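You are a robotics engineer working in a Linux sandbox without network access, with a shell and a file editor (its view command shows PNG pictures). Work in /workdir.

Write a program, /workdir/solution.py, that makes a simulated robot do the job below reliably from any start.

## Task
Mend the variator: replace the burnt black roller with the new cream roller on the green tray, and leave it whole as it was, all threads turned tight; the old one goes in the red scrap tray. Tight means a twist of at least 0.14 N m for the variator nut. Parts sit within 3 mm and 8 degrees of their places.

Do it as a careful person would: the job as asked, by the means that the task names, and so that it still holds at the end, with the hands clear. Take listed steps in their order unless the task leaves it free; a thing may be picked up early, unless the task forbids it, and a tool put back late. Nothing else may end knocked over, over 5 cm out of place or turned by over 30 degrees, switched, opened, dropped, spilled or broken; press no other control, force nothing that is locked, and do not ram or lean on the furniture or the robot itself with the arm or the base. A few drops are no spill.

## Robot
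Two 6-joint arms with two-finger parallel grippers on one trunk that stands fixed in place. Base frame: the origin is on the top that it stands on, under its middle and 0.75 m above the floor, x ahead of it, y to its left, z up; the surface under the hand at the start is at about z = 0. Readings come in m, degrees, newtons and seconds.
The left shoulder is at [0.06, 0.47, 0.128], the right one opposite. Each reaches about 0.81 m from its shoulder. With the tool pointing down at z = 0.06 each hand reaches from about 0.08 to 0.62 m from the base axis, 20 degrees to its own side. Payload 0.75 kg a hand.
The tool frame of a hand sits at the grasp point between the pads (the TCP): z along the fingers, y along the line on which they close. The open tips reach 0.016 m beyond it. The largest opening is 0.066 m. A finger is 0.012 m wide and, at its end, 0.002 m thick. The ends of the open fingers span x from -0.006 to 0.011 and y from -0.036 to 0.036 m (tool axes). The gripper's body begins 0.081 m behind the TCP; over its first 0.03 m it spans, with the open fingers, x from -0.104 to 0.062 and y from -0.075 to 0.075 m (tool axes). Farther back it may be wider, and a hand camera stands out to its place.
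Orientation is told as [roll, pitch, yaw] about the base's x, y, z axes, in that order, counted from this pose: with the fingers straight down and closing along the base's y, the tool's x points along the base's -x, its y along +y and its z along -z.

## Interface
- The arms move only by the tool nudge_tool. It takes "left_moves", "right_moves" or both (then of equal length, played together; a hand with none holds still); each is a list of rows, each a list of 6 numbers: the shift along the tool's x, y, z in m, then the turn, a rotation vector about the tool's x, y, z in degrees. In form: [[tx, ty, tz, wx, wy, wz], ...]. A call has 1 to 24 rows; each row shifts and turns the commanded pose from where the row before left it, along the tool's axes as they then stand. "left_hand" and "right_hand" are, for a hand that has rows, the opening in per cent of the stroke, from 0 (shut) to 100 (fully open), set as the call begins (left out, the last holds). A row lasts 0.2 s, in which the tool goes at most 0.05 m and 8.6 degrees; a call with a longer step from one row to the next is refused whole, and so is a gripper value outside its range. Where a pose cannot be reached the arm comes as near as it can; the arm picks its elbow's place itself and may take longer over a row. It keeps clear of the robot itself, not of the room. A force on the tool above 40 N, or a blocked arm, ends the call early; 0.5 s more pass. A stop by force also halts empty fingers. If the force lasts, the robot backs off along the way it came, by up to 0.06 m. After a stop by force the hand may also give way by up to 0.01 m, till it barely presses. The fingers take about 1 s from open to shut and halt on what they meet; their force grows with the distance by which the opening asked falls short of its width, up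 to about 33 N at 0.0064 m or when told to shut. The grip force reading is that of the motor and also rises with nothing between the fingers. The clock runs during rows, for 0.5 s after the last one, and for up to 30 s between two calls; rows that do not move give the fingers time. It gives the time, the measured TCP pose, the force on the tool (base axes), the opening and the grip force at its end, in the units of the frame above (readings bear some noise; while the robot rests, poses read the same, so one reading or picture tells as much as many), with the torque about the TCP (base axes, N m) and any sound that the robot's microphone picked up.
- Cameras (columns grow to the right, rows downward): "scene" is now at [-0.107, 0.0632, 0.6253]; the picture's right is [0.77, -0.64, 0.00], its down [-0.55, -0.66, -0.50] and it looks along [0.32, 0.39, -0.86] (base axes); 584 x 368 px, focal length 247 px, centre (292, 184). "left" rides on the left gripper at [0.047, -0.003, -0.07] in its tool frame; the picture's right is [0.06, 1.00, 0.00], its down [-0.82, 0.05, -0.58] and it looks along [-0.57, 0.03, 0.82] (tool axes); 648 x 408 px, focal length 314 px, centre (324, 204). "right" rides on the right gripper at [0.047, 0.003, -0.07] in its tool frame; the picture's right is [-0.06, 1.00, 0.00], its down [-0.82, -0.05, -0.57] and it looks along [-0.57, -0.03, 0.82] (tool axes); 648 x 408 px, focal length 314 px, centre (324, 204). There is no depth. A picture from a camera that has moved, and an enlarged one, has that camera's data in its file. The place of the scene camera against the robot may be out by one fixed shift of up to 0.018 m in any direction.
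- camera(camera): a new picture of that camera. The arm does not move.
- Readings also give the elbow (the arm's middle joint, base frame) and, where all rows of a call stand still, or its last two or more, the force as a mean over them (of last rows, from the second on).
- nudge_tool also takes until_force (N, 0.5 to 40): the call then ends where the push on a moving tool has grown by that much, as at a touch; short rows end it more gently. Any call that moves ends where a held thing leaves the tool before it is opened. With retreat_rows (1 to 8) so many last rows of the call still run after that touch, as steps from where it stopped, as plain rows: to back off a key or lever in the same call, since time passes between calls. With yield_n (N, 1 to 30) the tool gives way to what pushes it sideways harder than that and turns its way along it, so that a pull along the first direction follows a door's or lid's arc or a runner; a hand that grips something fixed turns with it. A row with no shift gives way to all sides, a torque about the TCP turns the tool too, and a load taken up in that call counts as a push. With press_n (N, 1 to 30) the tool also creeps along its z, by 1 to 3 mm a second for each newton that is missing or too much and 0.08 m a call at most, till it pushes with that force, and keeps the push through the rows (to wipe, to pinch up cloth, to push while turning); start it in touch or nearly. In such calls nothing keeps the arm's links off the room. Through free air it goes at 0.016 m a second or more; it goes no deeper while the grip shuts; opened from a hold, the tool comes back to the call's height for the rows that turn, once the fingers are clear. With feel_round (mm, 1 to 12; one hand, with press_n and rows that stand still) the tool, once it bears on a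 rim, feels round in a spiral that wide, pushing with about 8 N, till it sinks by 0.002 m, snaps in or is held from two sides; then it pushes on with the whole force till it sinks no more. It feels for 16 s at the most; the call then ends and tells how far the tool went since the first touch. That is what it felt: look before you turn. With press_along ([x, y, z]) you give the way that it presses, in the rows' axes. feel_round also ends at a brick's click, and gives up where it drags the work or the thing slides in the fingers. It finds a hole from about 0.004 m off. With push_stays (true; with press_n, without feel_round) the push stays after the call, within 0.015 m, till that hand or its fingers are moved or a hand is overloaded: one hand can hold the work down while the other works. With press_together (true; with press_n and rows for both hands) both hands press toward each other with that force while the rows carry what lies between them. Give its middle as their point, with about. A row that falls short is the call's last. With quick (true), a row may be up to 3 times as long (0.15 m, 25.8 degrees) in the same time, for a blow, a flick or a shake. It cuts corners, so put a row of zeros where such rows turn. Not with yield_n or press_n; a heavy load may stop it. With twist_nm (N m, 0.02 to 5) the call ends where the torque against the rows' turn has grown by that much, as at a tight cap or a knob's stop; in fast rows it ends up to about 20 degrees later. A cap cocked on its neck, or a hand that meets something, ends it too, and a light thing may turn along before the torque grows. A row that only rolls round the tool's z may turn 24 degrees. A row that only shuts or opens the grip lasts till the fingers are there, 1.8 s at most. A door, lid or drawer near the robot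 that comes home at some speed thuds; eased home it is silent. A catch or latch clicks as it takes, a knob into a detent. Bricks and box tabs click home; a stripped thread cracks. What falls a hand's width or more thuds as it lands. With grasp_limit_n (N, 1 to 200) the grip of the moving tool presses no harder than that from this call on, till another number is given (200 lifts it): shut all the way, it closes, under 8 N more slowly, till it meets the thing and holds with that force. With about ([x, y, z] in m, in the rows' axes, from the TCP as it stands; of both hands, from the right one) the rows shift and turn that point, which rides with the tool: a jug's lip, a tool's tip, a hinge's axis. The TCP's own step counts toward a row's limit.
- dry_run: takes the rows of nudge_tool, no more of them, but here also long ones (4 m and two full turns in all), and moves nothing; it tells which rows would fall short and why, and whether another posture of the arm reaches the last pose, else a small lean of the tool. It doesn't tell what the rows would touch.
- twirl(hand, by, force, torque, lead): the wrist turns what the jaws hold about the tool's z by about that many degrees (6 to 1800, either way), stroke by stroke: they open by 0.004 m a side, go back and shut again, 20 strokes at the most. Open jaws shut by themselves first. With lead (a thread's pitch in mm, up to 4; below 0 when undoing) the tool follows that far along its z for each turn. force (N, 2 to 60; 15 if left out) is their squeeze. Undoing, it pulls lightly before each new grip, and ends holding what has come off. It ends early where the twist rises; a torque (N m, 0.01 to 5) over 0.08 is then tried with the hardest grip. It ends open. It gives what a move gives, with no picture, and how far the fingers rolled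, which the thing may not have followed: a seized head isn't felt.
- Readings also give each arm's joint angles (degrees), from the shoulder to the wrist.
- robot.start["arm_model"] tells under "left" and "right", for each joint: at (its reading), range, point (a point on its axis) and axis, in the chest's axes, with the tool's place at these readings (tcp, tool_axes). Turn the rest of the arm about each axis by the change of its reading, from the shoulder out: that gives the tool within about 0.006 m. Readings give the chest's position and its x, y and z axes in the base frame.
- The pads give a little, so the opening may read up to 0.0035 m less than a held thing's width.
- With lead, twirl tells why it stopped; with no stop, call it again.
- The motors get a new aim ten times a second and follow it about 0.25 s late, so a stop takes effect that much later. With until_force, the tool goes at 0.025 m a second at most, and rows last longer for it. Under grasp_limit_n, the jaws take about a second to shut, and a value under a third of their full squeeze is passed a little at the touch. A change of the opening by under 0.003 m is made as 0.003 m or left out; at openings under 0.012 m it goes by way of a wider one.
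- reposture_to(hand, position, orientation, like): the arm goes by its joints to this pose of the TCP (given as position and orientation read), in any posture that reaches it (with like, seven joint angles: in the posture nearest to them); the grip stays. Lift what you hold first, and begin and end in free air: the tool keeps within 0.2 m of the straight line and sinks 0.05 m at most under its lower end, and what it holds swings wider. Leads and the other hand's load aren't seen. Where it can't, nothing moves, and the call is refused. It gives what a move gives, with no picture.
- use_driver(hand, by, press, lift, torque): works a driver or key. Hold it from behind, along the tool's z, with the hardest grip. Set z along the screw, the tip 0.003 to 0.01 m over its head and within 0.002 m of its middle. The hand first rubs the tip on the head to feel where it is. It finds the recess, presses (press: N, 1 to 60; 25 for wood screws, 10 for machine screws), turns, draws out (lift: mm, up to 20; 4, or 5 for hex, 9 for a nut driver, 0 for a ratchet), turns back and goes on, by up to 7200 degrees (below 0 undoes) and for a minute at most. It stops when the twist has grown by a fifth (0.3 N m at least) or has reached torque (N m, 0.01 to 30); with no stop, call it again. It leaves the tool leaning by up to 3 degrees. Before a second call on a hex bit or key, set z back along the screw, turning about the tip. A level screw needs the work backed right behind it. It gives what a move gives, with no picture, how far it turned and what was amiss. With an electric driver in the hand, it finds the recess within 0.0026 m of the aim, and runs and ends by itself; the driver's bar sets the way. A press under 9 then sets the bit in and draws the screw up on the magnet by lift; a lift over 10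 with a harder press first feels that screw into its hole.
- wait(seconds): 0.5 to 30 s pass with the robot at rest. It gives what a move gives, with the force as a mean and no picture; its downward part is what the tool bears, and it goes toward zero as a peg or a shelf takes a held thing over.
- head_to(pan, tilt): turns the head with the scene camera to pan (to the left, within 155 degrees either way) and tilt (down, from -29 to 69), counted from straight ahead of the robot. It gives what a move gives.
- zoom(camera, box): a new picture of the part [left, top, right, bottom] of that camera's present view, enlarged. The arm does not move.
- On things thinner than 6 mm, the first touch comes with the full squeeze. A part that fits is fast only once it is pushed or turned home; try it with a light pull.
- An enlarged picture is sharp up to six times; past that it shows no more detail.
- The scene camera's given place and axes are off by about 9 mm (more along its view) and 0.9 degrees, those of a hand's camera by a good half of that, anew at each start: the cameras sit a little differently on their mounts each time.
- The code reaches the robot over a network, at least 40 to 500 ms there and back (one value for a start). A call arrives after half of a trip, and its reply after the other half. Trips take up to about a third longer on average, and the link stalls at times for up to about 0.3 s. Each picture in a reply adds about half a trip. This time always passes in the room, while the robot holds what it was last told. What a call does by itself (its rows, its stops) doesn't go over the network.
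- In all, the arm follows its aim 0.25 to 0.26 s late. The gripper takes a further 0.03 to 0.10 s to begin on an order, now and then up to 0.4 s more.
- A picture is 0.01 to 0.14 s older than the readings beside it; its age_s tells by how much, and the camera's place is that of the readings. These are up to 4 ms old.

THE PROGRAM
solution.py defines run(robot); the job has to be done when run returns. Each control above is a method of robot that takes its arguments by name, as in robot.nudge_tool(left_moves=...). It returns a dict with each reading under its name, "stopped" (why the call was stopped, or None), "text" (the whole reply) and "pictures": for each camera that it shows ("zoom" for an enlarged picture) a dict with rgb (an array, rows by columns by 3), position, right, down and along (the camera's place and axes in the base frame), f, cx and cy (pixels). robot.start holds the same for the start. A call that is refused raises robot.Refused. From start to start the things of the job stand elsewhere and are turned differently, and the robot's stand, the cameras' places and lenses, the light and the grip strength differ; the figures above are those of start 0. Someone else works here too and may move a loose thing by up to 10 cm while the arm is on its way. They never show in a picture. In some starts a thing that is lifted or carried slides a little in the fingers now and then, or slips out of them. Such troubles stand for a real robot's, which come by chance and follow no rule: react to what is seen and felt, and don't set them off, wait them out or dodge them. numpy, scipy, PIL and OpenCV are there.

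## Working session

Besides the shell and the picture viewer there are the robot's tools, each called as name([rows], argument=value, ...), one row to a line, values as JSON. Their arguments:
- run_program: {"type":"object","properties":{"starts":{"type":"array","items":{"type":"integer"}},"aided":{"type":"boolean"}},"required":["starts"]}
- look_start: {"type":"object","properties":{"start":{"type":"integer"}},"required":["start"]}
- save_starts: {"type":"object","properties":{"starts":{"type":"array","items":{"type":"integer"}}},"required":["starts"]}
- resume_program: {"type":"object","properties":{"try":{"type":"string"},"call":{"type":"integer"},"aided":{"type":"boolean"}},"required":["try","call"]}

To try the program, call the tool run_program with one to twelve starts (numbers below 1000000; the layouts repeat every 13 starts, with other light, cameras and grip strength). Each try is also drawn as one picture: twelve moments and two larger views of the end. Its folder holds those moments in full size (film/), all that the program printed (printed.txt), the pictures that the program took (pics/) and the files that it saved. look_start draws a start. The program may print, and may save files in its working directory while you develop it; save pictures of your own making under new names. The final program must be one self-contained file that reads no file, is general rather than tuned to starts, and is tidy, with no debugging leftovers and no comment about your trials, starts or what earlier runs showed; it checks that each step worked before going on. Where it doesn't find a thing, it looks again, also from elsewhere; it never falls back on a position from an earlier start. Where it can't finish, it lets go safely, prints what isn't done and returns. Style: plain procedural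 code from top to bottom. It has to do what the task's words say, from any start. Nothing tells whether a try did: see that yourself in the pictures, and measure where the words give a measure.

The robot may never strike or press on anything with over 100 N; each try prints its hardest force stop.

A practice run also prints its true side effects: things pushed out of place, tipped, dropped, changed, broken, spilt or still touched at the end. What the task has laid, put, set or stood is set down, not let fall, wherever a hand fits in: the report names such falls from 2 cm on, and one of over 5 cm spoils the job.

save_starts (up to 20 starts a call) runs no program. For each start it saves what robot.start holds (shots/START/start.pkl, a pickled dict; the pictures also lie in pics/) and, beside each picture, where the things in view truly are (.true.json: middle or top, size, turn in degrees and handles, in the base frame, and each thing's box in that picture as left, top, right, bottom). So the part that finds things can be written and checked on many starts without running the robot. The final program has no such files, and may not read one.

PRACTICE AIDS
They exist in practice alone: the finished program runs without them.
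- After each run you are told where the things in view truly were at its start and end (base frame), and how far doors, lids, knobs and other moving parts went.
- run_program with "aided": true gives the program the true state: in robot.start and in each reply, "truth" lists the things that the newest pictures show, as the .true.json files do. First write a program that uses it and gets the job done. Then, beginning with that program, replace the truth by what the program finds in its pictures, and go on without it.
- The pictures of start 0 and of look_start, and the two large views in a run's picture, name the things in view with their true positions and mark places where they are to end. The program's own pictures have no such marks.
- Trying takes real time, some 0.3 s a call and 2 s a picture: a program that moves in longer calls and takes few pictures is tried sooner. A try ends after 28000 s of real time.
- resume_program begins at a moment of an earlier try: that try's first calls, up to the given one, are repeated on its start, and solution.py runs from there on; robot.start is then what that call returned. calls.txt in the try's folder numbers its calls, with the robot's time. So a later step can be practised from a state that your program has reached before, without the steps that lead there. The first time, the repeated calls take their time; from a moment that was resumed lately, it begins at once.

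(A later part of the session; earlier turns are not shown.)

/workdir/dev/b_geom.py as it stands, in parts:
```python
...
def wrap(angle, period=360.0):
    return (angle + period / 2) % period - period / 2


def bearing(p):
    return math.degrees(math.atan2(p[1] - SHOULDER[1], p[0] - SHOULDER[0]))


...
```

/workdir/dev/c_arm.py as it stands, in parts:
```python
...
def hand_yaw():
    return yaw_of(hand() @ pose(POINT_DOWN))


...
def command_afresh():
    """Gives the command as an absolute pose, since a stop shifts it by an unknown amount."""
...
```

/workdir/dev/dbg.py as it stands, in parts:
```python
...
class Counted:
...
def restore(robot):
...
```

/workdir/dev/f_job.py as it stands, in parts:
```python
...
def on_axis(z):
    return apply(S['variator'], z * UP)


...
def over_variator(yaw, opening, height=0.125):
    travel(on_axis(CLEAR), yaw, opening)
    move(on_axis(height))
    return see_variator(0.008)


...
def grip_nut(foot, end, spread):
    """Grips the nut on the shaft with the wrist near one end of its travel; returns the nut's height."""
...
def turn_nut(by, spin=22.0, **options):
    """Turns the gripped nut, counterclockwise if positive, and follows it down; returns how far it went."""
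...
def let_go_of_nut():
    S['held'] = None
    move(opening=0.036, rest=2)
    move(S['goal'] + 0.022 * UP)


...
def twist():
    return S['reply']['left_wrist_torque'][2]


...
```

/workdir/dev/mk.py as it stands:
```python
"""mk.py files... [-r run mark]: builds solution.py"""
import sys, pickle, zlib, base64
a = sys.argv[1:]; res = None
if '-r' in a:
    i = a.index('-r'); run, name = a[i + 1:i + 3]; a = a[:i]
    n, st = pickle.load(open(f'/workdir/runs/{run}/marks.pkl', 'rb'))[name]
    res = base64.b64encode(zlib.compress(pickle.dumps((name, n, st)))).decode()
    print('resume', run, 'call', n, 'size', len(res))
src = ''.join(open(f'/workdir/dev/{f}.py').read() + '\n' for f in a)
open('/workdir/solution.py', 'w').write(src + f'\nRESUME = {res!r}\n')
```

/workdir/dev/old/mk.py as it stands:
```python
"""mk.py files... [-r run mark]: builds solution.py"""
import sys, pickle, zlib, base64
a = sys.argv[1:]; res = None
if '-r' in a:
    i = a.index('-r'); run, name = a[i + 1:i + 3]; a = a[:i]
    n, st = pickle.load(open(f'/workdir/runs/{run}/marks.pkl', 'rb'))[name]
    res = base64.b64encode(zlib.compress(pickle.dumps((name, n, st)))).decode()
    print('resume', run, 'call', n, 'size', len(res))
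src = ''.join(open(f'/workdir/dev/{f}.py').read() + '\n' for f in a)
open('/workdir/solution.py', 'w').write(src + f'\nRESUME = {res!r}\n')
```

run_program(starts=[73,74,75,76,77,78,79,80,81,82,83,84], aided=true)

```text
start 73: the program ran to its end; ended at 569 s after 456 calls; force stops 0; side effects: none; picture: runs/042_start73/film.png
truly, at the start (base frame, m): variator pulley on its stand middle [0.138, 0.31, 0.045], turned -72.0 degrees; cream roller middle [0.19, 0.104, 0.014], turned 167.0 degrees; ramp plate middle [0.138, 0.31, 0.057], turned -72.0 degrees; variator nut middle [0.138, 0.31, 0.08], turned -72.0 degrees; scrap top [0.334, 0.153, 0.004], turned -82.0 degrees; clutch pressure plate middle [0.49, -0.328, 0.017], turned -80.0 degrees; cardboard scrap middle [0.53, -0.541, 0.001], turned -90.0 degrees; blue flat screwdriver middle [0.545, -0.361, 0.009], turned 93.0 degrees; worn brake shoe middle [0.475, -0.31, 0.013], turned 38.0 degrees; emery stick middle [0.394, -0.27, 0.003], turned 8.0 degrees; steel brake shoe middle [0.517, 0.22, 0.051], turned 45.0 degrees; gear lever middle [0.629, -0.365, 0.026], turned -88.0 degrees; green wire middle [0.461, 0.581, 0.078]; primary gear middle [0.666, -0.446, 0.059], turned -12.0 degrees; red scrap tray middle [0.334, 0.153, 0.009], turned -82.0 degrees; starter motor middle [0.661, -0.363, 0.036], turned -117.0 degrees
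truly, at the end (base frame, m): variator pulley on its stand middle [0.138, 0.31, 0.045], turned -72.0 degrees; ramp plate middle [0.138, 0.31, 0.057], turned -72.0 degrees; variator nut middle [0.138, 0.31, 0.08], turned -173.0 degrees; burnt black roller middle [0.332, 0.153, 0.014], turned -2.0 degrees; scrap top [0.334, 0.152, 0.004], turned -82.0 degrees; clutch pressure plate middle [0.49, -0.328, 0.017], turned -80.0 degrees; cardboard scrap middle [0.53, -0.541, 0.001], turned -90.0 degrees; blue flat screwdriver middle [0.545, -0.361, 0.009], turned 93.0 degrees; worn brake shoe middle [0.475, -0.31, 0.013], turned 38.0 degrees; steel brake shoe middle [0.517, 0.22, 0.051], turned 45.0 degrees; emery stick middle [0.394, -0.27, 0.003], turned 8.0 degrees; green wire middle [0.461, 0.581, 0.078]; gear lever middle [0.629, -0.365, 0.026], turned -88.0 degrees; red scrap tray middle [0.334, 0.152, 0.009], turned -82.0 degrees; primary gear middle [0.666, -0.446, 0.059], turned -12.0 degrees; starter motor middle [0.661, -0.363, 0.036], turned -117.0 degrees
truly, parts that move: choke lever turns from 0 (shut) to 45 (open) degrees: -0 at the start, -0 to -0 on the way, -0 at the end; fuel tap lever turns from 0 (shut) to 90 (open) degrees: 0 at the start, 0 to 0 on the way, 0 at the end
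DONE

start 74: the program ran to its end; ended at 716 s after 450 calls; force stops 0; side effects: none; picture: runs/042_start74/film.png
truly, at the start (base frame, m): variator pulley on its stand middle [0.283, 0.322, 0.045], turned -55.0 degrees; cream roller middle [0.231, 0.112, 0.014], turned -166.0 degrees; ramp plate middle [0.283, 0.322, 0.057], turned -55.0 degrees; variator nut middle [0.283, 0.322, 0.08], turned -55.0 degrees; scrap top [0.354, 0.161, 0.004], turned -90.0 degrees; clutch pressure plate middle [0.49, -0.328, 0.017], turned -80.0 degrees; cardboard scrap middle [0.53, -0.541, 0.001], turned -90.0 degrees; blue flat screwdriver middle [0.545, -0.361, 0.009], turned 93.0 degrees; worn brake shoe middle [0.475, -0.31, 0.013], turned 38.0 degrees; emery stick middle [0.394, -0.27, 0.003], turned 8.0 degrees; gear lever middle [0.629, -0.365, 0.026], turned -88.0 degrees; primary gear middle [0.666, -0.446, 0.059], turned -12.0 degrees; starter motor middle [0.661, -0.363, 0.036], turned -117.0 degrees; clutch plate middle [0.618, -0.29, 0.039], turned -72.0 degrees; float bowl middle [0.425, -0.187, 0.018], turned -120.0 degrees; finned cylinder middle [0.688, -0.445, 0.022], turned 105.0 degrees
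truly, at the end (base frame, m): variator pulley on its stand middle [0.283, 0.322, 0.045], turned -55.0 degrees; cream roller middle [0.304, 0.294, 0.04], turned -55.0 degrees; cream roller middle [0.319, 0.326, 0.04], turned 5.0 degrees; cream roller middle [0.268, 0.29, 0.04], turned 61.0 degrees; ramp plate middle [0.284, 0.323, 0.057], turned -54.0 degrees; spacer collar middle [0.284, 0.322, 0.069], turned -57.0 degrees; variator nut middle [0.283, 0.322, 0.08], turned 167.0 degrees; burnt black roller middle [0.348, 0.162, 0.014], turned 4.0 degrees; scrap top [0.354, 0.161, 0.004], turned -90.0 degrees; clutch pressure plate middle [0.49, -0.328, 0.017], turned -80.0 degrees; cardboard scrap middle [0.53, -0.541, 0.001], turned -90.0 degrees; blue flat screwdriver middle [0.545, -0.361, 0.009], turned 93.0 degrees; worn brake shoe middle [0.475, -0.31, 0.013], turned 38.0 degrees; emery stick middle [0.394, -0.27, 0.003], turned 8.0 degrees; gear lever middle [0.629, -0.365, 0.026], turned -88.0 degrees; primary gear middle [0.666, -0.446, 0.059], turned -12.0 degrees
truly, parts that move: choke lever turns from 0 (shut) to 45 (open) degrees: -0 at the start, -0 to -0 on the way, -0 at the end; fuel tap lever turns from 0 (shut) to 90 (open) degrees: 0 at the start, 0 to 0 on the way, 0 at the end
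DONE

start 75: the program ran to its end; ended at 693 s after 522 calls; force stops 0; side effects: none; picture: runs/042_start75/film.png
truly, at the start (base frame, m): variator pulley on its stand middle [0.18, 0.317, 0.045], turned -77.0 degrees; cream roller middle [0.208, 0.111, 0.014], turned -165.0 degrees; ramp plate middle [0.18, 0.317, 0.057], turned -77.0 degrees; variator nut middle [0.18, 0.317, 0.08], turned -77.0 degrees; scrap top [0.325, 0.141, 0.004], turned 177.0 degrees; clutch pressure plate middle [0.49, -0.328, 0.017], turned -80.0 degrees; cardboard scrap middle [0.53, -0.541, 0.001], turned -90.0 degrees; blue flat screwdriver middle [0.545, -0.361, 0.009], turned 93.0 degrees; worn brake shoe middle [0.475, -0.31, 0.013], turned 38.0 degrees; green wire middle [0.461, 0.581, 0.078]; emery stick middle [0.394, -0.27, 0.003], turned 8.0 degrees; gear lever middle [0.629, -0.365, 0.026], turned -88.0 degrees; steel brake shoe middle [0.517, 0.22, 0.051], turned 45.0 degrees; primary gear middle [0.666, -0.446, 0.059], turned -12.0 degrees; starter motor middle [0.661, -0.363, 0.036], turned -117.0 degrees; clutch plate middle [0.618, -0.29, 0.039], turned -72.0 degrees
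truly, at the end (base frame, m): variator pulley on its stand middle [0.18, 0.317, 0.045], turned -77.0 degrees; ramp plate middle [0.18, 0.318, 0.057], turned -76.0 degrees; variator nut middle [0.18, 0.317, 0.08], turned 136.0 degrees; burnt black roller middle [0.318, 0.138, 0.014], turned 0.0 degrees; scrap top [0.325, 0.141, 0.004], turned 177.0 degrees; clutch pressure plate middle [0.49, -0.328, 0.017], turned -80.0 degrees; cardboard scrap middle [0.53, -0.541, 0.001], turned -90.0 degrees; blue flat screwdriver middle [0.545, -0.361, 0.009], turned 93.0 degrees; worn brake shoe middle [0.475, -0.31, 0.013], turned 38.0 degrees; green wire middle [0.461, 0.581, 0.078]; emery stick middle [0.394, -0.27, 0.003], turned 8.0 degrees; steel brake shoe middle [0.517, 0.22, 0.051], turned 45.0 degrees; gear lever middle [0.629, -0.365, 0.026], turned -88.0 degrees; primary gear middle [0.666, -0.446, 0.059], turned -12.0 degrees; starter motor middle [0.661, -0.363, 0.036], turned -117.0 degrees; clutch plate middle [0.618, -0.29, 0.039], turned -72.0 degrees
truly, parts that move: choke lever turns from 0 (shut) to 45 (open) degrees: -0 at the start, -0 to -0 on the way, -0 at the end; fuel tap lever turns from 0 (shut) to 90 (open) degrees: 0 at the start, 0 to 0 on the way, 0 at the end
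Could not take off the ramp plate yet: the plate slipped out of the fingers
Could not take off the ramp plate yet: the plate slipped out of the fingers
DONE

start 76: the program ran to its end; ended at 534 s after 456 calls; force stops 0; side effects: none; picture: runs/042_start76/film.png
truly, at the start (base frame, m): variator pulley on its stand middle [0.202, 0.303, 0.045], turned -103.0 degrees; cream roller middle [0.23, 0.087, 0.014], turned -168.0 degrees; ramp plate middle [0.202, 0.303, 0.057], turned -103.0 degrees; variator nut middle [0.202, 0.303, 0.08], turned -103.0 degrees; scrap top [0.353, 0.156, 0.004], turned -97.0 degrees; clutch pressure plate middle [0.49, -0.328, 0.017], turned -80.0 degrees; cardboard scrap middle [0.53, -0.541, 0.001], turned -90.0 degrees; blue flat screwdriver middle [0.545, -0.361, 0.009], turned 93.0 degrees; worn brake shoe middle [0.475, -0.31, 0.013], turned 38.0 degrees; emery stick middle [0.394, -0.27, 0.003], turned 8.0 degrees; gear lever middle [0.629, -0.365, 0.026], turned -88.0 degrees; primary gear middle [0.666, -0.446, 0.059], turned -12.0 degrees; starter motor middle [0.661, -0.363, 0.036], turned -117.0 degrees; clutch plate middle [0.618, -0.29, 0.039], turned -72.0 degrees; float bowl middle [0.425, -0.187, 0.018], turned -120.0 degrees; finned cylinder middle [0.688, -0.445, 0.022], turned 105.0 degrees
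truly, at the end (base frame, m): variator pulley on its stand middle [0.202, 0.303, 0.045], turned -103.0 degrees; ramp plate middle [0.203, 0.303, 0.057], turned -103.0 degrees; variator nut middle [0.202, 0.303, 0.08], turned 134.0 degrees; burnt black roller middle [0.347, 0.155, 0.014], turned -4.0 degrees; scrap top [0.353, 0.156, 0.004], turned -97.0 degrees; clutch pressure plate middle [0.49, -0.328, 0.017], turned -80.0 degrees; cardboard scrap middle [0.53, -0.541, 0.001], turned -90.0 degrees; blue flat screwdriver middle [0.545, -0.361, 0.009], turned 93.0 degrees; worn brake shoe middle [0.475, -0.31, 0.013], turned 38.0 degrees; emery stick middle [0.394, -0.27, 0.003], turned 8.0 degrees; gear lever middle [0.629, -0.365, 0.026], turned -88.0 degrees; primary gear middle [0.666, -0.446, 0.059], turned -12.0 degrees; starter motor middle [0.661, -0.363, 0.036], turned -117.0 degrees; clutch plate middle [0.618, -0.29, 0.039], turned -72.0 degrees; float bowl middle [0.425, -0.187, 0.018], turned -120.0 degrees; steel brake shoe middle [0.517, 0.22, 0.051], turned 45.0 degrees
truly, parts that move: choke lever turns from 0 (shut) to 45 (open) degrees: -0 at the start, -0 to -0 on the way, -0 at the end; air screw turns from 0 (shut) to 1440 (open) degrees: -0 at the start, -0 to -0 on the way, -0 at the end; fuel tap lever turns from 0 (shut) to 90 (open) degrees: 0 at the start, 0 to 0 on the way, 0 at the end
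DONE

start 77: the program ran to its end; ended at 565 s after 480 calls; force stops 0; side effects: none; picture: runs/042_start77/film.png
truly, at the start (base frame, m): variator pulley on its stand middle [0.208, 0.314, 0.045], turned -40.0 degrees; cream roller middle [0.219, 0.117, 0.014], turned -151.0 degrees; ramp plate middle [0.208, 0.314, 0.057], turned -40.0 degrees; variator nut middle [0.208, 0.314, 0.08], turned -40.0 degrees; scrap top [0.357, 0.148, 0.004], turned -80.0 degrees; clutch pressure plate middle [0.49, -0.328, 0.017], turned -80.0 degrees; cardboard scrap middle [0.53, -0.541, 0.001], turned -90.0 degrees; blue flat screwdriver middle [0.545, -0.361, 0.009], turned 93.0 degrees; worn brake shoe middle [0.475, -0.31, 0.013], turned 38.0 degrees; green wire middle [0.461, 0.581, 0.078]; emery stick middle [0.394, -0.27, 0.003], turned 8.0 degrees; gear lever middle [0.629, -0.365, 0.026], turned -88.0 degrees; primary gear middle [0.666, -0.446, 0.059], turned -12.0 degrees; starter motor middle [0.661, -0.363, 0.036], turned -117.0 degrees; clutch plate middle [0.618, -0.29, 0.039], turned -72.0 degrees; float bowl middle [0.425, -0.187, 0.018], turned -120.0 degrees
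truly, at the end (base frame, m): variator pulley on its stand middle [0.207, 0.314, 0.045], turned -40.0 degrees; ramp plate middle [0.207, 0.314, 0.057], turned -41.0 degrees; spacer collar middle [0.207, 0.314, 0.069], turned -40.0 degrees; variator nut middle [0.207, 0.314, 0.08], turned -164.0 degrees; burnt black roller middle [0.353, 0.147, 0.014], turned -2.0 degrees; scrap top [0.357, 0.148, 0.004], turned -80.0 degrees; clutch pressure plate middle [0.49, -0.328, 0.017], turned -80.0 degrees; cardboard scrap middle [0.53, -0.541, 0.001], turned -90.0 degrees; blue flat screwdriver middle [0.545, -0.361, 0.009], turned 93.0 degrees; worn brake shoe middle [0.475, -0.31, 0.013], turned 38.0 degrees; green wire middle [0.461, 0.581, 0.078]; emery stick middle [0.394, -0.27, 0.003], turned 8.0 degrees; gear lever middle [0.629, -0.365, 0.026], turned -88.0 degrees; primary gear middle [0.666, -0.446, 0.059], turned -12.0 degrees; starter motor middle [0.661, -0.363, 0.036], turned -117.0 degrees; clutch plate middle [0.618, -0.29, 0.039], turned -72.0 degrees
truly, parts that move: choke lever turns from 0 (shut) to 45 (open) degrees: -0 at the start, -0 to -0 on the way, -0 at the end; idle screw turns from 0 (shut) to 1440 (open) degrees: -0 at the start, -0 to -0 on the way, -0 at the end; fuel tap lever turns from 0 (shut) to 90 (open) degrees: 0 at the start, 0 to 0 on the way, 0 at the end
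Could not put on the ramp plate yet: the plate is not where it was
DONE

start 78: the program ran to its end; ended at 599 s after 444 calls; force stops 0; side effects: none; picture: runs/042_start78/film.png
truly, at the start (base frame, m): variator pulley on its stand middle [0.315, 0.287, 0.045], turned -69.0 degrees; cream roller middle [0.209, 0.096, 0.014], turned -172.0 degrees; ramp plate middle [0.315, 0.287, 0.057], turned -69.0 degrees; spacer collar middle [0.315, 0.287, 0.069], turned -69.0 degrees; variator nut middle [0.315, 0.287, 0.08], turned -69.0 degrees; scrap top [0.326, 0.139, 0.004], turned -93.0 degrees; clutch pressure plate middle [0.49, -0.328, 0.017], turned -80.0 degrees; cardboard scrap middle [0.53, -0.541, 0.001], turned -90.0 degrees; blue flat screwdriver middle [0.545, -0.361, 0.009], turned 93.0 degrees; worn brake shoe middle [0.475, -0.31, 0.013], turned 38.0 degrees; emery stick middle [0.394, -0.27, 0.003], turned 8.0 degrees; gear lever middle [0.629, -0.365, 0.026], turned -88.0 degrees; primary gear middle [0.666, -0.446, 0.059], turned -12.0 degrees; starter motor middle [0.661, -0.363, 0.036], turned -117.0 degrees; clutch plate middle [0.618, -0.29, 0.039], turned -72.0 degrees; green wire middle [0.461, 0.581, 0.078]
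truly, at the end (base frame, m): variator pulley on its stand middle [0.315, 0.287, 0.045], turned -69.0 degrees; cream roller middle [0.28, 0.293, 0.04], turned 171.0 degrees; ramp plate middle [0.315, 0.287, 0.057], turned -69.0 degrees; variator nut middle [0.315, 0.287, 0.08], turned 155.0 degrees; burnt black roller middle [0.321, 0.137, 0.014], turned 1.0 degrees; scrap top [0.326, 0.139, 0.004], turned -93.0 degrees; clutch pressure plate middle [0.49, -0.328, 0.017], turned -80.0 degrees; cardboard scrap middle [0.53, -0.541, 0.001], turned -90.0 degrees; blue flat screwdriver middle [0.545, -0.361, 0.009], turned 93.0 degrees; worn brake shoe middle [0.475, -0.31, 0.013], turned 38.0 degrees; emery stick middle [0.394, -0.27, 0.003], turned 8.0 degrees; gear lever middle [0.629, -0.365, 0.026], turned -88.0 degrees; primary gear middle [0.666, -0.446, 0.059], turned -12.0 degrees; starter motor middle [0.661, -0.363, 0.036], turned -117.0 degrees; green wire middle [0.461, 0.581, 0.078]; clutch plate middle [0.618, -0.29, 0.039], turned -72.0 degrees
truly, parts that move: choke lever turns from 0 (shut) to 45 (open) degrees: -0 at the start, -0 to -0 on the way, -0 at the end; fuel tap lever turns from 0 (shut) to 90 (open) degrees: 0 at the start, 0 to 0 on the way, 0 at the end
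DONE

start 79: the program ran to its end; ended at 544 s after 443 calls; force stops 0; side effects: none; picture: runs/042_start79/film.png
truly, at the start (base frame, m): variator pulley on its stand middle [0.305, 0.31, 0.045], turned -86.0 degrees; cream roller middle [0.207, 0.102, 0.014], turned 156.0 degrees; ramp plate middle [0.305, 0.31, 0.057], turned -86.0 degrees; spacer collar middle [0.305, 0.31, 0.069], turned -86.0 degrees; variator nut middle [0.305, 0.31, 0.08], turned -86.0 degrees; scrap top [0.359, 0.154, 0.004], turned -173.0 degrees; clutch pressure plate middle [0.49, -0.328, 0.017], turned -80.0 degrees; cardboard scrap middle [0.53, -0.541, 0.001], turned -90.0 degrees; blue flat screwdriver middle [0.545, -0.361, 0.009], turned 93.0 degrees; worn brake shoe middle [0.475, -0.31, 0.013], turned 38.0 degrees; emery stick middle [0.394, -0.27, 0.003], turned 8.0 degrees; gear lever middle [0.629, -0.365, 0.026], turned -88.0 degrees; primary gear middle [0.666, -0.446, 0.059], turned -12.0 degrees; starter motor middle [0.661, -0.363, 0.036], turned -117.0 degrees; clutch plate middle [0.618, -0.29, 0.039], turned -72.0 degrees; float bowl middle [0.425, -0.187, 0.018], turned -120.0 degrees
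truly, at the end (base frame, m): variator pulley on its stand middle [0.304, 0.31, 0.045], turned -86.0 degrees; cream roller middle [0.307, 0.275, 0.04], turned -86.0 degrees; cream roller middle [0.336, 0.295, 0.04], turned -26.0 degrees; ramp plate middle [0.304, 0.311, 0.057], turned -86.0 degrees; spacer collar middle [0.304, 0.311, 0.069], turned -86.0 degrees; variator nut middle [0.304, 0.31, 0.08], turned 154.0 degrees; burnt black roller middle [0.352, 0.153, 0.014], turned -1.0 degrees; scrap top [0.359, 0.154, 0.004], turned -173.0 degrees; clutch pressure plate middle [0.49, -0.328, 0.017], turned -80.0 degrees; cardboard scrap middle [0.53, -0.541, 0.001], turned -90.0 degrees; blue flat screwdriver middle [0.545, -0.361, 0.009], turned 93.0 degrees; worn brake shoe middle [0.475, -0.31, 0.013], turned 38.0 degrees; emery stick middle [0.394, -0.27, 0.003], turned 8.0 degrees; gear lever middle [0.629, -0.365, 0.026], turned -88.0 degrees; primary gear middle [0.666, -0.446, 0.059], turned -12.0 degrees; starter motor middle [0.661, -0.363, 0.036], turned -117.0 degrees
truly, parts that move: choke lever turns from 0 (shut) to 45 (open) degrees: -0 at the start, -0 to -0 on the way, -0 at the end; fuel tap lever turns from 0 (shut) to 90 (open) degrees: 0 at the start, 0 to 0 on the way, 0 at the end
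DONE

start 80: the program ran to its end; ended at 625 s after 453 calls; force stops 0; side effects: none; picture: runs/042_start80/film.png
truly, at the start (base frame, m): variator pulley on its stand middle [0.29, 0.28, 0.045], turned -89.0 degrees; cream roller middle [0.208, 0.126, 0.014], turned -155.0 degrees; ramp plate middle [0.29, 0.28, 0.057], turned -89.0 degrees; variator nut middle [0.29, 0.28, 0.08], turned -89.0 degrees; scrap top [0.351, 0.14, 0.004], turned 97.0 degrees; clutch pressure plate middle [0.49, -0.328, 0.017], turned -80.0 degrees; cardboard scrap middle [0.53, -0.541, 0.001], turned -90.0 degrees; blue flat screwdriver middle [0.545, -0.361, 0.009], turned 93.0 degrees; worn brake shoe middle [0.475, -0.31, 0.013], turned 38.0 degrees; emery stick middle [0.394, -0.27, 0.003], turned 8.0 degrees; gear lever middle [0.629, -0.365, 0.026], turned -88.0 degrees; primary gear middle [0.666, -0.446, 0.059], turned -12.0 degrees; starter motor middle [0.661, -0.363, 0.036], turned -117.0 degrees; clutch plate middle [0.618, -0.29, 0.039], turned -72.0 degrees; float bowl middle [0.425, -0.187, 0.018], turned -120.0 degrees; finned cylinder middle [0.688, -0.445, 0.022], turned 105.0 degrees
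truly, at the end (base frame, m): variator pulley on its stand middle [0.29, 0.28, 0.045], turned -89.0 degrees; cream roller middle [0.32, 0.298, 0.04], turned 31.0 degrees; ramp plate middle [0.29, 0.28, 0.057], turned -89.0 degrees; spacer collar middle [0.29, 0.279, 0.069], turned -89.0 degrees; variator nut middle [0.29, 0.28, 0.08], turned 159.0 degrees; burnt black roller middle [0.346, 0.14, 0.014], turned 1.0 degrees; scrap top [0.351, 0.14, 0.004], turned 97.0 degrees; clutch pressure plate middle [0.49, -0.328, 0.017], turned -80.0 degrees; cardboard scrap middle [0.53, -0.541, 0.001], turned -90.0 degrees; blue flat screwdriver middle [0.545, -0.361, 0.009], turned 93.0 degrees; worn brake shoe middle [0.475, -0.31, 0.013], turned 38.0 degrees; emery stick middle [0.394, -0.27, 0.003], turned 8.0 degrees; gear lever middle [0.629, -0.365, 0.026], turned -88.0 degrees; primary gear middle [0.666, -0.446, 0.059], turned -12.0 degrees; starter motor middle [0.661, -0.363, 0.036], turned -117.0 degrees; clutch plate middle [0.618, -0.29, 0.039], turned -72.0 degrees
truly, parts that move: fuel tap lever turns from 0 (shut) to 90 (open) degrees: 0 at the start, 0 to 0 on the way, 0 at the end; choke lever turns from 0 (shut) to 45 (open) degrees: -0 at the start, -0 to -0 on the way, -0 at the end
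DONE

start 81: the program ran to its end; ended at 798 s after 480 calls; force stops 0; side effects: none; picture: runs/042_start81/film.png
truly, at the start (base frame, m): variator pulley on its stand middle [0.159, 0.274, 0.045], turned -101.0 degrees; cream roller middle [0.204, 0.113, 0.014], turned -159.0 degrees; ramp plate middle [0.159, 0.274, 0.057], turned -101.0 degrees; variator nut middle [0.159, 0.274, 0.08], turned -101.0 degrees; scrap top [0.337, 0.14, 0.004], turned -101.0 degrees; clutch pressure plate middle [0.49, -0.328, 0.017], turned -80.0 degrees; cardboard scrap middle [0.53, -0.541, 0.001], turned -90.0 degrees; blue flat screwdriver middle [0.545, -0.361, 0.009], turned 93.0 degrees; worn brake shoe middle [0.475, -0.31, 0.013], turned 38.0 degrees; emery stick middle [0.394, -0.27, 0.003], turned 8.0 degrees; gear lever middle [0.629, -0.365, 0.026], turned -88.0 degrees; primary gear middle [0.666, -0.446, 0.059], turned -12.0 degrees; starter motor middle [0.661, -0.363, 0.036], turned -117.0 degrees; clutch plate middle [0.618, -0.29, 0.039], turned -72.0 degrees; float bowl middle [0.425, -0.187, 0.018], turned -120.0 degrees; finned cylinder middle [0.688, -0.445, 0.022], turned 105.0 degrees
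truly, at the end (base frame, m): variator pulley on its stand middle [0.159, 0.274, 0.045], turned -101.0 degrees; ramp plate middle [0.159, 0.274, 0.057], turned -102.0 degrees; variator nut middle [0.159, 0.274, 0.08], turned 128.0 degrees; burnt black roller middle [0.33, 0.139, 0.014], turned 3.0 degrees; scrap top [0.337, 0.14, 0.004], turned -101.0 degrees; clutch pressure plate middle [0.49, -0.328, 0.017], turned -80.0 degrees; cardboard scrap middle [0.53, -0.541, 0.001], turned -90.0 degrees; blue flat screwdriver middle [0.545, -0.361, 0.009], turned 93.0 degrees; worn brake shoe middle [0.475, -0.31, 0.013], turned 38.0 degrees; emery stick middle [0.394, -0.27, 0.003], turned 8.0 degrees; gear lever middle [0.629, -0.365, 0.026], turned -88.0 degrees; primary gear middle [0.666, -0.446, 0.059], turned -12.0 degrees; starter motor middle [0.661, -0.363, 0.036], turned -117.0 degrees; clutch plate middle [0.618, -0.29, 0.039], turned -72.0 degrees; float bowl middle [0.425, -0.187, 0.018], turned -120.0 degrees; finned cylinder middle [0.688, -0.445, 0.022], turned 105.0 degrees
truly, parts that move: choke lever turns from 0 (shut) to 45 (open) degrees: -0 at the start, -0 to -0 on the way, -0 at the end; fuel tap lever turns from 0 (shut) to 90 (open) degrees: 0 at the start, 0 to 0 on the way, 0 at the end
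Could not screw on the nut yet: the nut slipped out of the fingers
DONE

start 82: the program ran to its end; ended at 634 s after 456 calls; force stops 0; side effects: none; picture: runs/042_start82/film.png
truly, at the start (base frame, m): variator pulley on its stand middle [0.253, 0.335, 0.045], turned -36.0 degrees; cream roller middle [0.213, 0.112, 0.014], turned 148.0 degrees; ramp plate middle [0.253, 0.335, 0.057], turned -36.0 degrees; variator nut middle [0.253, 0.335, 0.08], turned -36.0 degrees; scrap top [0.352, 0.177, 0.004], turned -77.0 degrees; clutch pressure plate middle [0.49, -0.328, 0.017], turned -80.0 degrees; cardboard scrap middle [0.53, -0.541, 0.001], turned -90.0 degrees; blue flat screwdriver middle [0.545, -0.361, 0.009], turned 93.0 degrees; worn brake shoe middle [0.475, -0.31, 0.013], turned 38.0 degrees; emery stick middle [0.394, -0.27, 0.003], turned 8.0 degrees; green wire middle [0.461, 0.581, 0.078]; gear lever middle [0.629, -0.365, 0.026], turned -88.0 degrees; primary gear middle [0.666, -0.446, 0.059], turned -12.0 degrees; starter motor middle [0.661, -0.363, 0.036], turned -117.0 degrees; clutch plate middle [0.618, -0.29, 0.039], turned -72.0 degrees; float bowl middle [0.425, -0.187, 0.018], turned -120.0 degrees
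truly, at the end (base frame, m): variator pulley on its stand middle [0.253, 0.335, 0.045], turned -36.0 degrees; cream roller middle [0.282, 0.314, 0.04], turned -36.0 degrees; cream roller middle [0.285, 0.35, 0.04], turned 24.0 degrees; ramp plate middle [0.253, 0.335, 0.057], turned -36.0 degrees; variator nut middle [0.253, 0.335, 0.08], turned -146.0 degrees; burnt black roller middle [0.345, 0.177, 0.014], turned 1.0 degrees; scrap top [0.352, 0.177, 0.004], turned -77.0 degrees; clutch pressure plate middle [0.49, -0.328, 0.017], turned -80.0 degrees; cardboard scrap middle [0.53, -0.541, 0.001], turned -90.0 degrees; blue flat screwdriver middle [0.545, -0.361, 0.009], turned 93.0 degrees; worn brake shoe middle [0.475, -0.31, 0.013], turned 38.0 degrees; emery stick middle [0.394, -0.27, 0.003], turned 8.0 degrees; green wire middle [0.461, 0.581, 0.078]; gear lever middle [0.629, -0.365, 0.026], turned -88.0 degrees; primary gear middle [0.666, -0.446, 0.059], turned -12.0 degrees; starter motor middle [0.661, -0.363, 0.036], turned -117.0 degrees
truly, parts that move: choke lever turns from 0 (shut) to 45 (open) degrees: -0 at the start, -0 to -0 on the way, -0 at the end; fuel tap lever turns from 0 (shut) to 90 (open) degrees: 0 at the start, 0 to 0 on the way, 0 at the end
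DONE

start 83: the program ran to its end; ended at 680 s after 451 calls; force stops 0; side effects: none; picture: runs/042_start83/film.png
truly, at the start (base frame, m): variator pulley on its stand middle [0.224, 0.309, 0.045], turned -53.0 degrees; cream roller middle [0.223, 0.099, 0.014], turned -163.0 degrees; ramp plate middle [0.224, 0.309, 0.057], turned -53.0 degrees; variator nut middle [0.224, 0.309, 0.08], turned -53.0 degrees; scrap top [0.334, 0.145, 0.004], turned -89.0 degrees; clutch pressure plate middle [0.49, -0.328, 0.017], turned -80.0 degrees; cardboard scrap middle [0.53, -0.541, 0.001], turned -90.0 degrees; blue flat screwdriver middle [0.545, -0.361, 0.009], turned 93.0 degrees; worn brake shoe middle [0.475, -0.31, 0.013], turned 38.0 degrees; emery stick middle [0.394, -0.27, 0.003], turned 8.0 degrees; gear lever middle [0.629, -0.365, 0.026], turned -88.0 degrees; primary gear middle [0.666, -0.446, 0.059], turned -12.0 degrees; starter motor middle [0.661, -0.363, 0.036], turned -117.0 degrees; clutch plate middle [0.618, -0.29, 0.039], turned -72.0 degrees; float bowl middle [0.425, -0.187, 0.018], turned -120.0 degrees; green wire middle [0.461, 0.581, 0.078]
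truly, at the end (base frame, m): variator pulley on its stand middle [0.224, 0.309, 0.045], turned -53.0 degrees; cream roller middle [0.238, 0.342, 0.04], turned 67.0 degrees; ramp plate middle [0.224, 0.309, 0.057], turned -54.0 degrees; variator nut middle [0.224, 0.309, 0.08], turned -158.0 degrees; burnt black roller middle [0.325, 0.143, 0.014], turned 0.0 degrees; scrap top [0.334, 0.145, 0.004], turned -89.0 degrees; clutch pressure plate middle [0.49, -0.328, 0.017], turned -80.0 degrees; cardboard scrap middle [0.53, -0.541, 0.001], turned -90.0 degrees; blue flat screwdriver middle [0.545, -0.361, 0.009], turned 93.0 degrees; worn brake shoe middle [0.475, -0.31, 0.013], turned 38.0 degrees; emery stick middle [0.394, -0.27, 0.003], turned 8.0 degrees; gear lever middle [0.629, -0.365, 0.026], turned -88.0 degrees; primary gear middle [0.666, -0.446, 0.059], turned -12.0 degrees; starter motor middle [0.661, -0.363, 0.036], turned -117.0 degrees; clutch plate middle [0.618, -0.29, 0.039], turned -72.0 degrees; float bowl middle [0.425, -0.187, 0.018], turned -120.0 degrees
truly, parts that move: choke lever turns from 0 (shut) to 45 (open) degrees: -0 at the start, -0 to -0 on the way, -0 at the end; fuel tap lever turns from 0 (shut) to 90 (open) degrees: 0 at the start, 0 to 0 on the way, 0 at the end
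DONE

start 84: the program ran to its end; ended at 658 s after 446 calls; force stops 0; side effects: none; picture: runs/042_start84/film.png
truly, at the start (base frame, m): variator pulley on its stand middle [0.265, 0.294, 0.045], turned -80.0 degrees; cream roller middle [0.244, 0.13, 0.014], turned -178.0 degrees; ramp plate middle [0.265, 0.294, 0.057], turned -80.0 degrees; spacer collar middle [0.265, 0.294, 0.069], turned -80.0 degrees; variator nut middle [0.265, 0.294, 0.08], turned -80.0 degrees; scrap top [0.358, 0.145, 0.004], turned -78.0 degrees; clutch pressure plate middle [0.49, -0.328, 0.017], turned -80.0 degrees; cardboard scrap middle [0.53, -0.541, 0.001], turned -90.0 degrees; blue flat screwdriver middle [0.545, -0.361, 0.009], turned 93.0 degrees; worn brake shoe middle [0.475, -0.31, 0.013], turned 38.0 degrees; emery stick middle [0.394, -0.27, 0.003], turned 8.0 degrees; gear lever middle [0.629, -0.365, 0.026], turned -88.0 degrees; primary gear middle [0.666, -0.446, 0.059], turned -12.0 degrees; starter motor middle [0.661, -0.363, 0.036], turned -117.0 degrees; green wire middle [0.461, 0.581, 0.078]; clutch plate middle [0.618, -0.29, 0.039], turned -72.0 degrees
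truly, at the end (base frame, m): variator pulley on its stand middle [0.265, 0.294, 0.045], turned -80.0 degrees; cream roller middle [0.298, 0.282, 0.04], turned -21.0 degrees; cream roller middle [0.292, 0.317, 0.04], turned 39.0 degrees; ramp plate middle [0.265, 0.294, 0.057], turned -80.0 degrees; variator nut middle [0.265, 0.294, 0.08], turned 147.0 degrees; burnt black roller middle [0.355, 0.144, 0.014], turned -2.0 degrees; scrap top [0.358, 0.145, 0.004], turned -78.0 degrees; clutch pressure plate middle [0.49, -0.328, 0.017], turned -80.0 degrees; cardboard scrap middle [0.53, -0.541, 0.001], turned -90.0 degrees; blue flat screwdriver middle [0.545, -0.361, 0.009], turned 93.0 degrees; worn brake shoe middle [0.475, -0.31, 0.013], turned 38.0 degrees; emery stick middle [0.394, -0.27, 0.003], turned 8.0 degrees; gear lever middle [0.629, -0.365, 0.026], turned -88.0 degrees; primary gear middle [0.666, -0.446, 0.059], turned -12.0 degrees; green wire middle [0.461, 0.581, 0.078]; starter motor middle [0.661, -0.363, 0.036], turned -117.0 degrees
truly, parts that move: choke lever turns from 0 (shut) to 45 (open) degrees: -0 at the start, -0 to -0 on the way, -0 at the end; idle screw turns from 0 (shut) to 1440 (open) degrees: -0 at the start, -0 to -0 on the way, -0 at the end; fuel tap lever turns from 0 (shut) to 90 (open) degrees: 0 at the start, 0 to 0 on the way, 0 at the end
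DONE
```

```bash
cd /workdir; grep -h -o -i -E "(sound|heard|crack|thud|click)[^;]*" runs/042_*/log.txt | sort | uniq -c | sort -rn | head; dev/L 042_start73 230 'MARK screw on' 'MARK check' | grep -v -E "^(PIC|TRUTH)" | tail -42; echo; dev/L 042_start73 230 'MARK take off the nut' 'MARK take off the collar' | grep -v -E "^(PIC)" | head -30
```

```text
NUT [-0.3,-0.6,77.3] 76.1 size 0.999 aside [0.2] y-19.5 q 0.87
#410 t=498.3 at [142.5,313.1,109.2] sl [-0.0,-1.2,-1.5] y70.5/0.0 l0.3 F [0.2,-0.2,1.5] Tz -0.01 w 0.0361 0.0
#411 t=499.3 at [142.7,312.8,103.1] sl [-0.1,-1.1,-1.2] y70.5/0.0 l0.2 F [-0.4,-0.1,1.4] Tz 0.07 w 0.0361 0.0
#412 t=500.1 at [142.8,312.6,101.3] sl [-0.2,-0.8,-2.1] y70.5/0.0 l0.3 F [0.1,0.2,1.5] Tz -0.01 w 0.0361 0.1
#413 t=500.9 at [142.5,312.6,98.2] sl [0.1,-0.6,-1.0] y70.5/0.0 l0.2 F [-0.6,-0.2,2.5] Tz 0.03 w 0.0361 0.1
#414 t=502.7 at [142.8,312.8,97.6] sl [-0.2,-0.8,-0.4] y70.5/0.0 l0.3 F [-0.3,0.6,4.7] Tz 0.0 w 0.021 32.4
#415 t=503.5 at [142.9,312.8,97.6] sl [-0.3,-0.8,-1.9] y70.5/0.0 l0.3 F [0.9,-0.8,6.2] Tz 0.0 w 0.021 33.5
#416 t=507.5 at [142.1,312.7,96.1] sl [0.5,-0.7,-0.4] y-230.2/0.3 l0.1 F [1.7,-4.9,0.0] Tz 0.01 w 0.021 33.1
#417 t=509.3 at [142.4,312.9,96.1] sl [0.2,-0.9,-0.4] y-230.2/0.2 l0.1 F [-0.1,1.1,0.2] Tz 0.03 w 0.0361 0.0
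#418 t=510.1 at [141.1,316.4,114.2] sl [1.5,-4.4,3.5] y-230.2/0.3 l1.1 F [-0.5,-0.5,-1.2] Tz 0.03 w 0.0361 0.1
#419 t=513.7 at [141.7,314.6,115.7] sl [0.9,-2.6,2.0] y69.8/-0.3 l0.9 F [-0.5,-0.3,-0.2] Tz -0.03 w 0.0361 0.1
FIT closed [142.6,313.1,-0.0] off [-0.1,0.2,-0.0] y-9.6 l0.1 q 0.78
NUT [-0.3,-0.5,75.8] 74.8 size 0.997 aside [0.2] y-19.5 q 0.84
#421 t=514.9 at [143.7,313.9,105.9] sl [-1.1,-1.9,0.5] y70.5/0.1 l0.3 F [0.2,-0.6,1.9] Tz 0.0 w 0.0361 0.1
#422 t=515.7 at [143.4,312.4,102.3] sl [-1.6,-1.1,-0.7] y70.5/0.2 l0.2 F [0.4,-0.3,2.5] Tz -0.01 w 0.0361 0.0
#423 t=516.5 at [142.5,312.4,99.8] sl [-1.2,-0.7,-1.2] y70.5/0.2 l0.2 F [-0.8,-0.1,1.3] Tz -0.01 w 0.0361 0.1
#424 t=517.3 at [141.5,312.9,97.4] sl [-0.1,-0.9,-0.8] y70.5/0.2 l0.2 F [0.1,0.9,1.6] Tz 0.07 w 0.0361 0.0
#425 t=518.1 at [141.9,313.2,96.9] sl [-0.1,-1.1,-1.3] y70.5/0.2 l0.2 F [-0.3,-1.1,1.4] Tz 0.06 w 0.0361 0.0
#426 t=519.9 at [142.8,313.0,96.0] sl [-1.0,-0.9,-0.4] y70.5/0.2 l0.3 F [1.5,-0.9,1.8] Tz 0.03 w 0.021 33.0
#429 t=535.5 at [142.2,312.6,94.6] sl [-0.4,-0.5,-0.5] y-230.2/0.5 l0.3 F [0.2,-1.3,-0.4] Tz 0.07 w 0.021 33.5
#430 t=536.9 at [142.2,312.8,94.3] sl [-0.4,-0.7,-0.2] y-230.2/0.1 l0.4 F [0.1,0.4,0.8] Tz 0.05 w 0.0361 0.0
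#431 t=537.7 at [141.4,314.9,113.9] sl [0.4,-2.8,2.2] y-230.2/-0.1 l1.4 F [-0.2,-0.9,-3.1] Tz 0.01 w 0.0361 0.2
#432 t=541.3 at [141.2,314.0,116.0] sl [0.6,-1.9,0.1] y69.8/-0.5 l0.6 F [0.0,-2.5,-0.4] Tz 0.0 w 0.0361 0.1
FIT closed [142.7,312.8,-0.3] off [0.2,-0.1,-0.3] y-9.8 l0.0 q 0.81
NUT [-0.3,-0.5,74.4] 73.4 size 0.998 aside [0.2] y-19.3 q 0.79
#434 t=542.4 at [141.2,314.2,106.7] sl [0.6,-2.1,-1.7] y70.7/-0.3 l0.2 F [-0.6,0.1,1.6] Tz -0.03 w 0.0361 0.1
#435 t=543.4 at [141.9,312.5,102.1] sl [0.9,-1.3,-3.0] y70.7/-0.4 l0.2 F [0.4,0.2,2.1] Tz 0.06 w 0.0361 0.0
#436 t=544.1 at [143.8,312.9,97.8] sl [-0.5,-1.5,-2.2] y70.7/-0.2 l0.2 F [-1.1,-0.5,1.6] Tz -0.01 w 0.0361 0.1
#437 t=545.0 at [143.3,313.7,96.3] sl [-0.7,-2.4,-2.7] y70.7/-0.2 l0.2 F [-0.9,-0.2,1.3] Tz 0.04 w 0.0361 0.1
#438 t=545.8 at [143.2,312.7,95.1] sl [-1.0,-1.9,-2.9] y70.7/-0.2 l0.2 F [1.2,-0.7,1.7] Tz -0.01 w 0.0361 0.0
#439 t=547.8 at [142.8,312.7,94.7] sl [-0.6,-1.9,-2.5] y70.7/-0.1 l0.4 F [0.9,-0.1,5.2] Tz 0.01 w 0.021 33.3
#440 t=549.5 at [142.9,312.5,94.7] sl [-0.7,-1.7,-2.5] y70.7/-15.8 l0.3 F [0.2,0.4,4.5] Tz -0.15 w 0.021 32.7 stopped in row 4 (left hand): the torque grew by the amount asked; the commanded pose is now the measured one
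AFRESH
#441 t=550.3 at [142.9,312.6,94.7] sl [0.0,-0.1,0.0] y54.9/0.2 l0.2 F [1.0,-2.4,5.5] Tz -0.02 w 0.021 33.0
#442 t=551.3 at [142.9,312.5,94.6] sl [0.0,0.0,0.1] y48.9/1.4 l0.2 F [1.2,-1.8,5.5] Tz 0.16 w 0.021 32.6
#443 t=552.3 at [143.0,312.5,94.6] sl [-0.1,0.0,0.0] y42.9/2.0 l0.2 F [1.0,-1.2,4.0] Tz 0.24 w 0.021 33.1
#444 t=553.3 at [143.0,312.4,94.6] sl [-0.1,0.1,0.0] y36.9/2.1 l0.1 F [0.8,-1.2,5.2] Tz 0.3 w 0.021 32.7
#445 t=555.5 at [143.0,312.8,94.4] sl [-0.1,-0.3,0.2] y36.9/2.1 l0.1 F [-0.2,0.4,0.5] Tz -0.01 w 0.0361 0.0
#446 t=556.3 at [141.7,315.8,111.7] sl [1.2,-3.3,4.9] y36.9/0.1 l1.1 F [0.2,-0.1,-1.4] Tz 0.0 w 0.0361 0.0
FIT closed [143.0,312.9,0.2] off [0.3,0.1,0.2] y-9.7 l0.1 q 0.79
NUT [-0.6,-0.4,74.3] 72.9 size 1.003 aside [0.2] y9.7 q 0.80
MARK check the scrap tray 447

MARK take off the nut 12
AFRESH
#14 t=14.9 at [143.0,313.1,133.4] sl [-0.7,-0.2,1.6] y-197.3/0.3 l0.5 F [1.0,-2.0,-0.6] Tz -0.02 w 0.0361 0.0
#15 t=15.7 at [141.1,314.0,125.3] sl [1.2,-1.1,-0.3] y-197.3/-0.1 l0.3 F [-0.3,-0.2,1.0] Tz -0.02 w 0.0361 0.0
FIT closed [141.8,312.9,0.0] off [-0.5,-0.0,0.0] y-9.6 l0.2 q 0.93
FIT closed [142.3,312.7,-0.0] off [0.0,0.1,-0.0] y-9.6 l0.0 q 0.91
NUT [0.1,0.0,73.9] 73.6 size 0.990 aside [0.0] y-9.8 q 0.84
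TRUTH pulley [138.0,310.0,45.0] -72.0 0; nut [138.0,310.0,80.0] -72.0 0;
#18 t=17.8 at [141.2,314.1,104.7] sl [1.1,-1.2,0.5] y-219.8/0.1 l0.2 F [-1.1,0.0,1.5] Tz 0.01 w 0.0361 0.0
#19 t=18.6 at [142.1,312.6,101.2] sl [0.9,-0.6,-0.7] y-219.8/0.1 l0.3 F [0.6,-0.3,2.0] Tz -0.01 w 0.0361 0.1
#20 t=19.4 at [142.4,312.3,98.4] sl [0.8,-0.3,-0.9] y-219.8/0.0 l0.2 F [-0.6,-1.3,1.9] Tz -0.01 w 0.0361 0.0
#21 t=20.2 at [142.9,312.6,95.7] sl [0.2,-0.4,-0.2] y-219.8/0.0 l0.3 F [-0.2,-1.0,2.4] Tz 0.01 w 0.0361 0.1
#22 t=22.2 at [142.5,312.2,94.7] sl [0.6,-0.0,0.8] y-219.8/-0.1 l0.2 F [-0.7,-2.4,5.8] Tz -0.04 w 0.021 32.6
#23 t=25.2 at [142.5,312.1,94.9] sl [0.6,0.1,0.6] y-171.8/-0.9 l0.2 F [-1.9,1.3,8.7] Tz -0.07 w 0.021 33.0
#24 t=28.6 at [142.4,312.4,95.8] sl [0.7,-0.2,-0.3] y105.6/-0.8 l0.2 F [0.0,-2.5,5.5] Tz -0.02 w 0.021 33.4
TURNED 325.4263575645806 75.2
#25 t=30.0 at [142.6,313.3,95.2] sl [0.5,-1.1,0.3] y105.6/-0.5 l0.1 F [0.8,-1.3,1.5] Tz 0.0 w 0.0361 0.0
#26 t=30.8 at [141.1,316.1,110.6] sl [2.0,-3.9,6.9] y105.6/-0.4 l0.9 F [-0.8,-0.1,-2.4] Tz -0.01 w 0.0361 0.2
#27 t=34.5 at [142.1,314.4,114.3] sl [1.0,-2.2,3.2] y-194.4/0.2 l0.7 F [-1.1,-0.7,0.6] Tz 0.06 w 0.0361 0.1
FIT closed [142.1,312.5,-0.1] off [-0.2,-0.1,-0.1] y-9.7 l0.0 q 0.91
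NUT [-0.1,0.0,75.0] 75.2 size 0.986 aside [0.0] y15.1 q 0.85
TRUTH pulley [138.0,310.0,45.0] -72.0 0; nut [138.0,310.0,82.0] -107.0 0;
#29 t=35.7 at [142.4,314.1,106.0] sl [0.7,-1.9,0.8] y-194.9/0.3 l0.3 F [0.8,-0.7,1.7] Tz -0.03 w 0.0361 0.1
#30 t=36.5 at [142.1,312.1,102.5] sl [0.8,-0.9,-0.3] y-194.9/0.1 l0.3 F [-0.2,-0.4,1.8] Tz -0.01 w 0.0361 0.0
#31 t=37.3 at [141.9,312.3,99.1] sl [0.9,-0.9,0.3] y-194.9/-0.0 l0.2 F [0.1,-0.8,1.8] Tz 0.02 w 0.0361 0.0
#32 t=38.1 at [142.1,312.0,96.9] sl [0.8,-0.4,0.5] y-194.9/-0.0 l0.2 F [-0.1,-0.3,1.7] Tz -0.03 w 0.0361 0.1
#33 t=40.1 at [141.9,312.2,96.5] sl [1.0,-0.6,0.9] y-194.9/0.1 l0.3 F [0.4,0.9,5.1] Tz -0.01 w 0.021 33.2
#34 t=43.7 at [142.3,313.0,97.7] sl [0.6,-1.4,-0.3] y105.4/-0.5 l0.2 F [-3.0,5.6,12.9] Tz -0.03 w 0.021 33.0
TURNED 300.3233099073402 76.7
#35 t=45.1 at [142.2,313.0,96.5] sl [0.7,-1.4,0.9] y105.4/-0.2 l0.6 F [-0.4,0.4,1.5] Tz 0.04 w 0.0361 0.1
```

```bash
cd /workdir && cat > dev/x11.py <<'E'
def probe():
    over_variator(bearing(on_axis(0)) - 135, 0.036)
    grip_nut(0.0735, -135, 0.003)
    out = []
    for k in range(26):
        turn_nut(2.0 if k < 16 else 8.0, 2.0)
        out.append('%.0f:%.2f' % (wrap(hand_yaw()), twist()))
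    print(' '.join(out))
    let_go_of_nut()
def run(robot):
    robot = Counted(robot)
    restore(robot); command_afresh()
    probe()
E
python dev/mk.py a_head b_geom c_arm d_shapes e_find f_job h_run dbg z_dev x11 -r 042_start73 'check the scrap tray'
```

```text
resume 042_start73 call 447 size 138424
```

resume_program(try="042_start73", call=447, aided=true)

```text
start 73: the program ran to its end; ended at 600 s after 41 calls; force stops 0; side effects: none; picture: runs/043_start73/film.png
truly, at the start (base frame, m): variator pulley on its stand middle [0.138, 0.31, 0.045], turned -72.0 degrees; cream roller middle [0.19, 0.104, 0.014], turned 167.0 degrees; ramp plate middle [0.138, 0.31, 0.057], turned -72.0 degrees; variator nut middle [0.138, 0.31, 0.08], turned -72.0 degrees; scrap top [0.334, 0.153, 0.004], turned -82.0 degrees; clutch pressure plate middle [0.49, -0.328, 0.017], turned -80.0 degrees; cardboard scrap middle [0.53, -0.541, 0.001], turned -90.0 degrees; blue flat screwdriver middle [0.545, -0.361, 0.009], turned 93.0 degrees; worn brake shoe middle [0.475, -0.31, 0.013], turned 38.0 degrees; emery stick middle [0.394, -0.27, 0.003], turned 8.0 degrees; steel brake shoe middle [0.517, 0.22, 0.051], turned 45.0 degrees; gear lever middle [0.629, -0.365, 0.026], turned -88.0 degrees; green wire middle [0.461, 0.581, 0.078]; primary gear middle [0.666, -0.446, 0.059], turned -12.0 degrees; red scrap tray middle [0.334, 0.153, 0.009], turned -82.0 degrees; starter motor middle [0.661, -0.363, 0.036], turned -117.0 degrees
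truly, at the end (base frame, m): variator pulley on its stand middle [0.138, 0.31, 0.045], turned -72.0 degrees; ramp plate middle [0.138, 0.31, 0.057], turned -72.0 degrees; spacer collar middle [0.138, 0.31, 0.069], turned -73.0 degrees; variator nut middle [0.138, 0.31, 0.081], turned -61.0 degrees; burnt black roller middle [0.332, 0.153, 0.014], turned -2.0 degrees; scrap top [0.334, 0.152, 0.004], turned -82.0 degrees; green tray middle [0.189, 0.105, 0.006], turned -105.0 degrees; clutch pressure plate middle [0.49, -0.328, 0.017], turned -80.0 degrees; cardboard scrap middle [0.53, -0.541, 0.001], turned -90.0 degrees; blue flat screwdriver middle [0.545, -0.361, 0.009], turned 93.0 degrees; worn brake shoe middle [0.475, -0.31, 0.013], turned 38.0 degrees; red scrap tray middle [0.334, 0.152, 0.009], turned -82.0 degrees; emery stick middle [0.394, -0.27, 0.003], turned 8.0 degrees; gear lever middle [0.629, -0.365, 0.026], turned -88.0 degrees; primary gear middle [0.666, -0.446, 0.059], turned -12.0 degrees; starter motor middle [0.661, -0.363, 0.036], turned -117.0 degrees
truly, parts that move: choke lever turns from 0 (shut) to 45 (open) degrees: -0 at the start, -0 to -0 on the way, -0 at the end; fuel tap lever turns from 0 (shut) to 90 (open) degrees: 0 at the start, 0 to 0 on the way, 0 at the end
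160:-0.26 162:-0.25 164:-0.24 166:-0.26 168:-0.19 170:-0.16 172:-0.22 175:-0.15 176:-0.17 179:-0.04 -180:-0.17 -177:-0.07 -175:-0.02 -173:0.00 -171:-0.04 -169:-0.03 -161:-0.05 -153:-0.04 -145:-0.03 -137:-0.07 -129:-0.04 -121:-0.02 -113:-0.02 -105:-0.03 -97:-0.06 -89:-0.06
```

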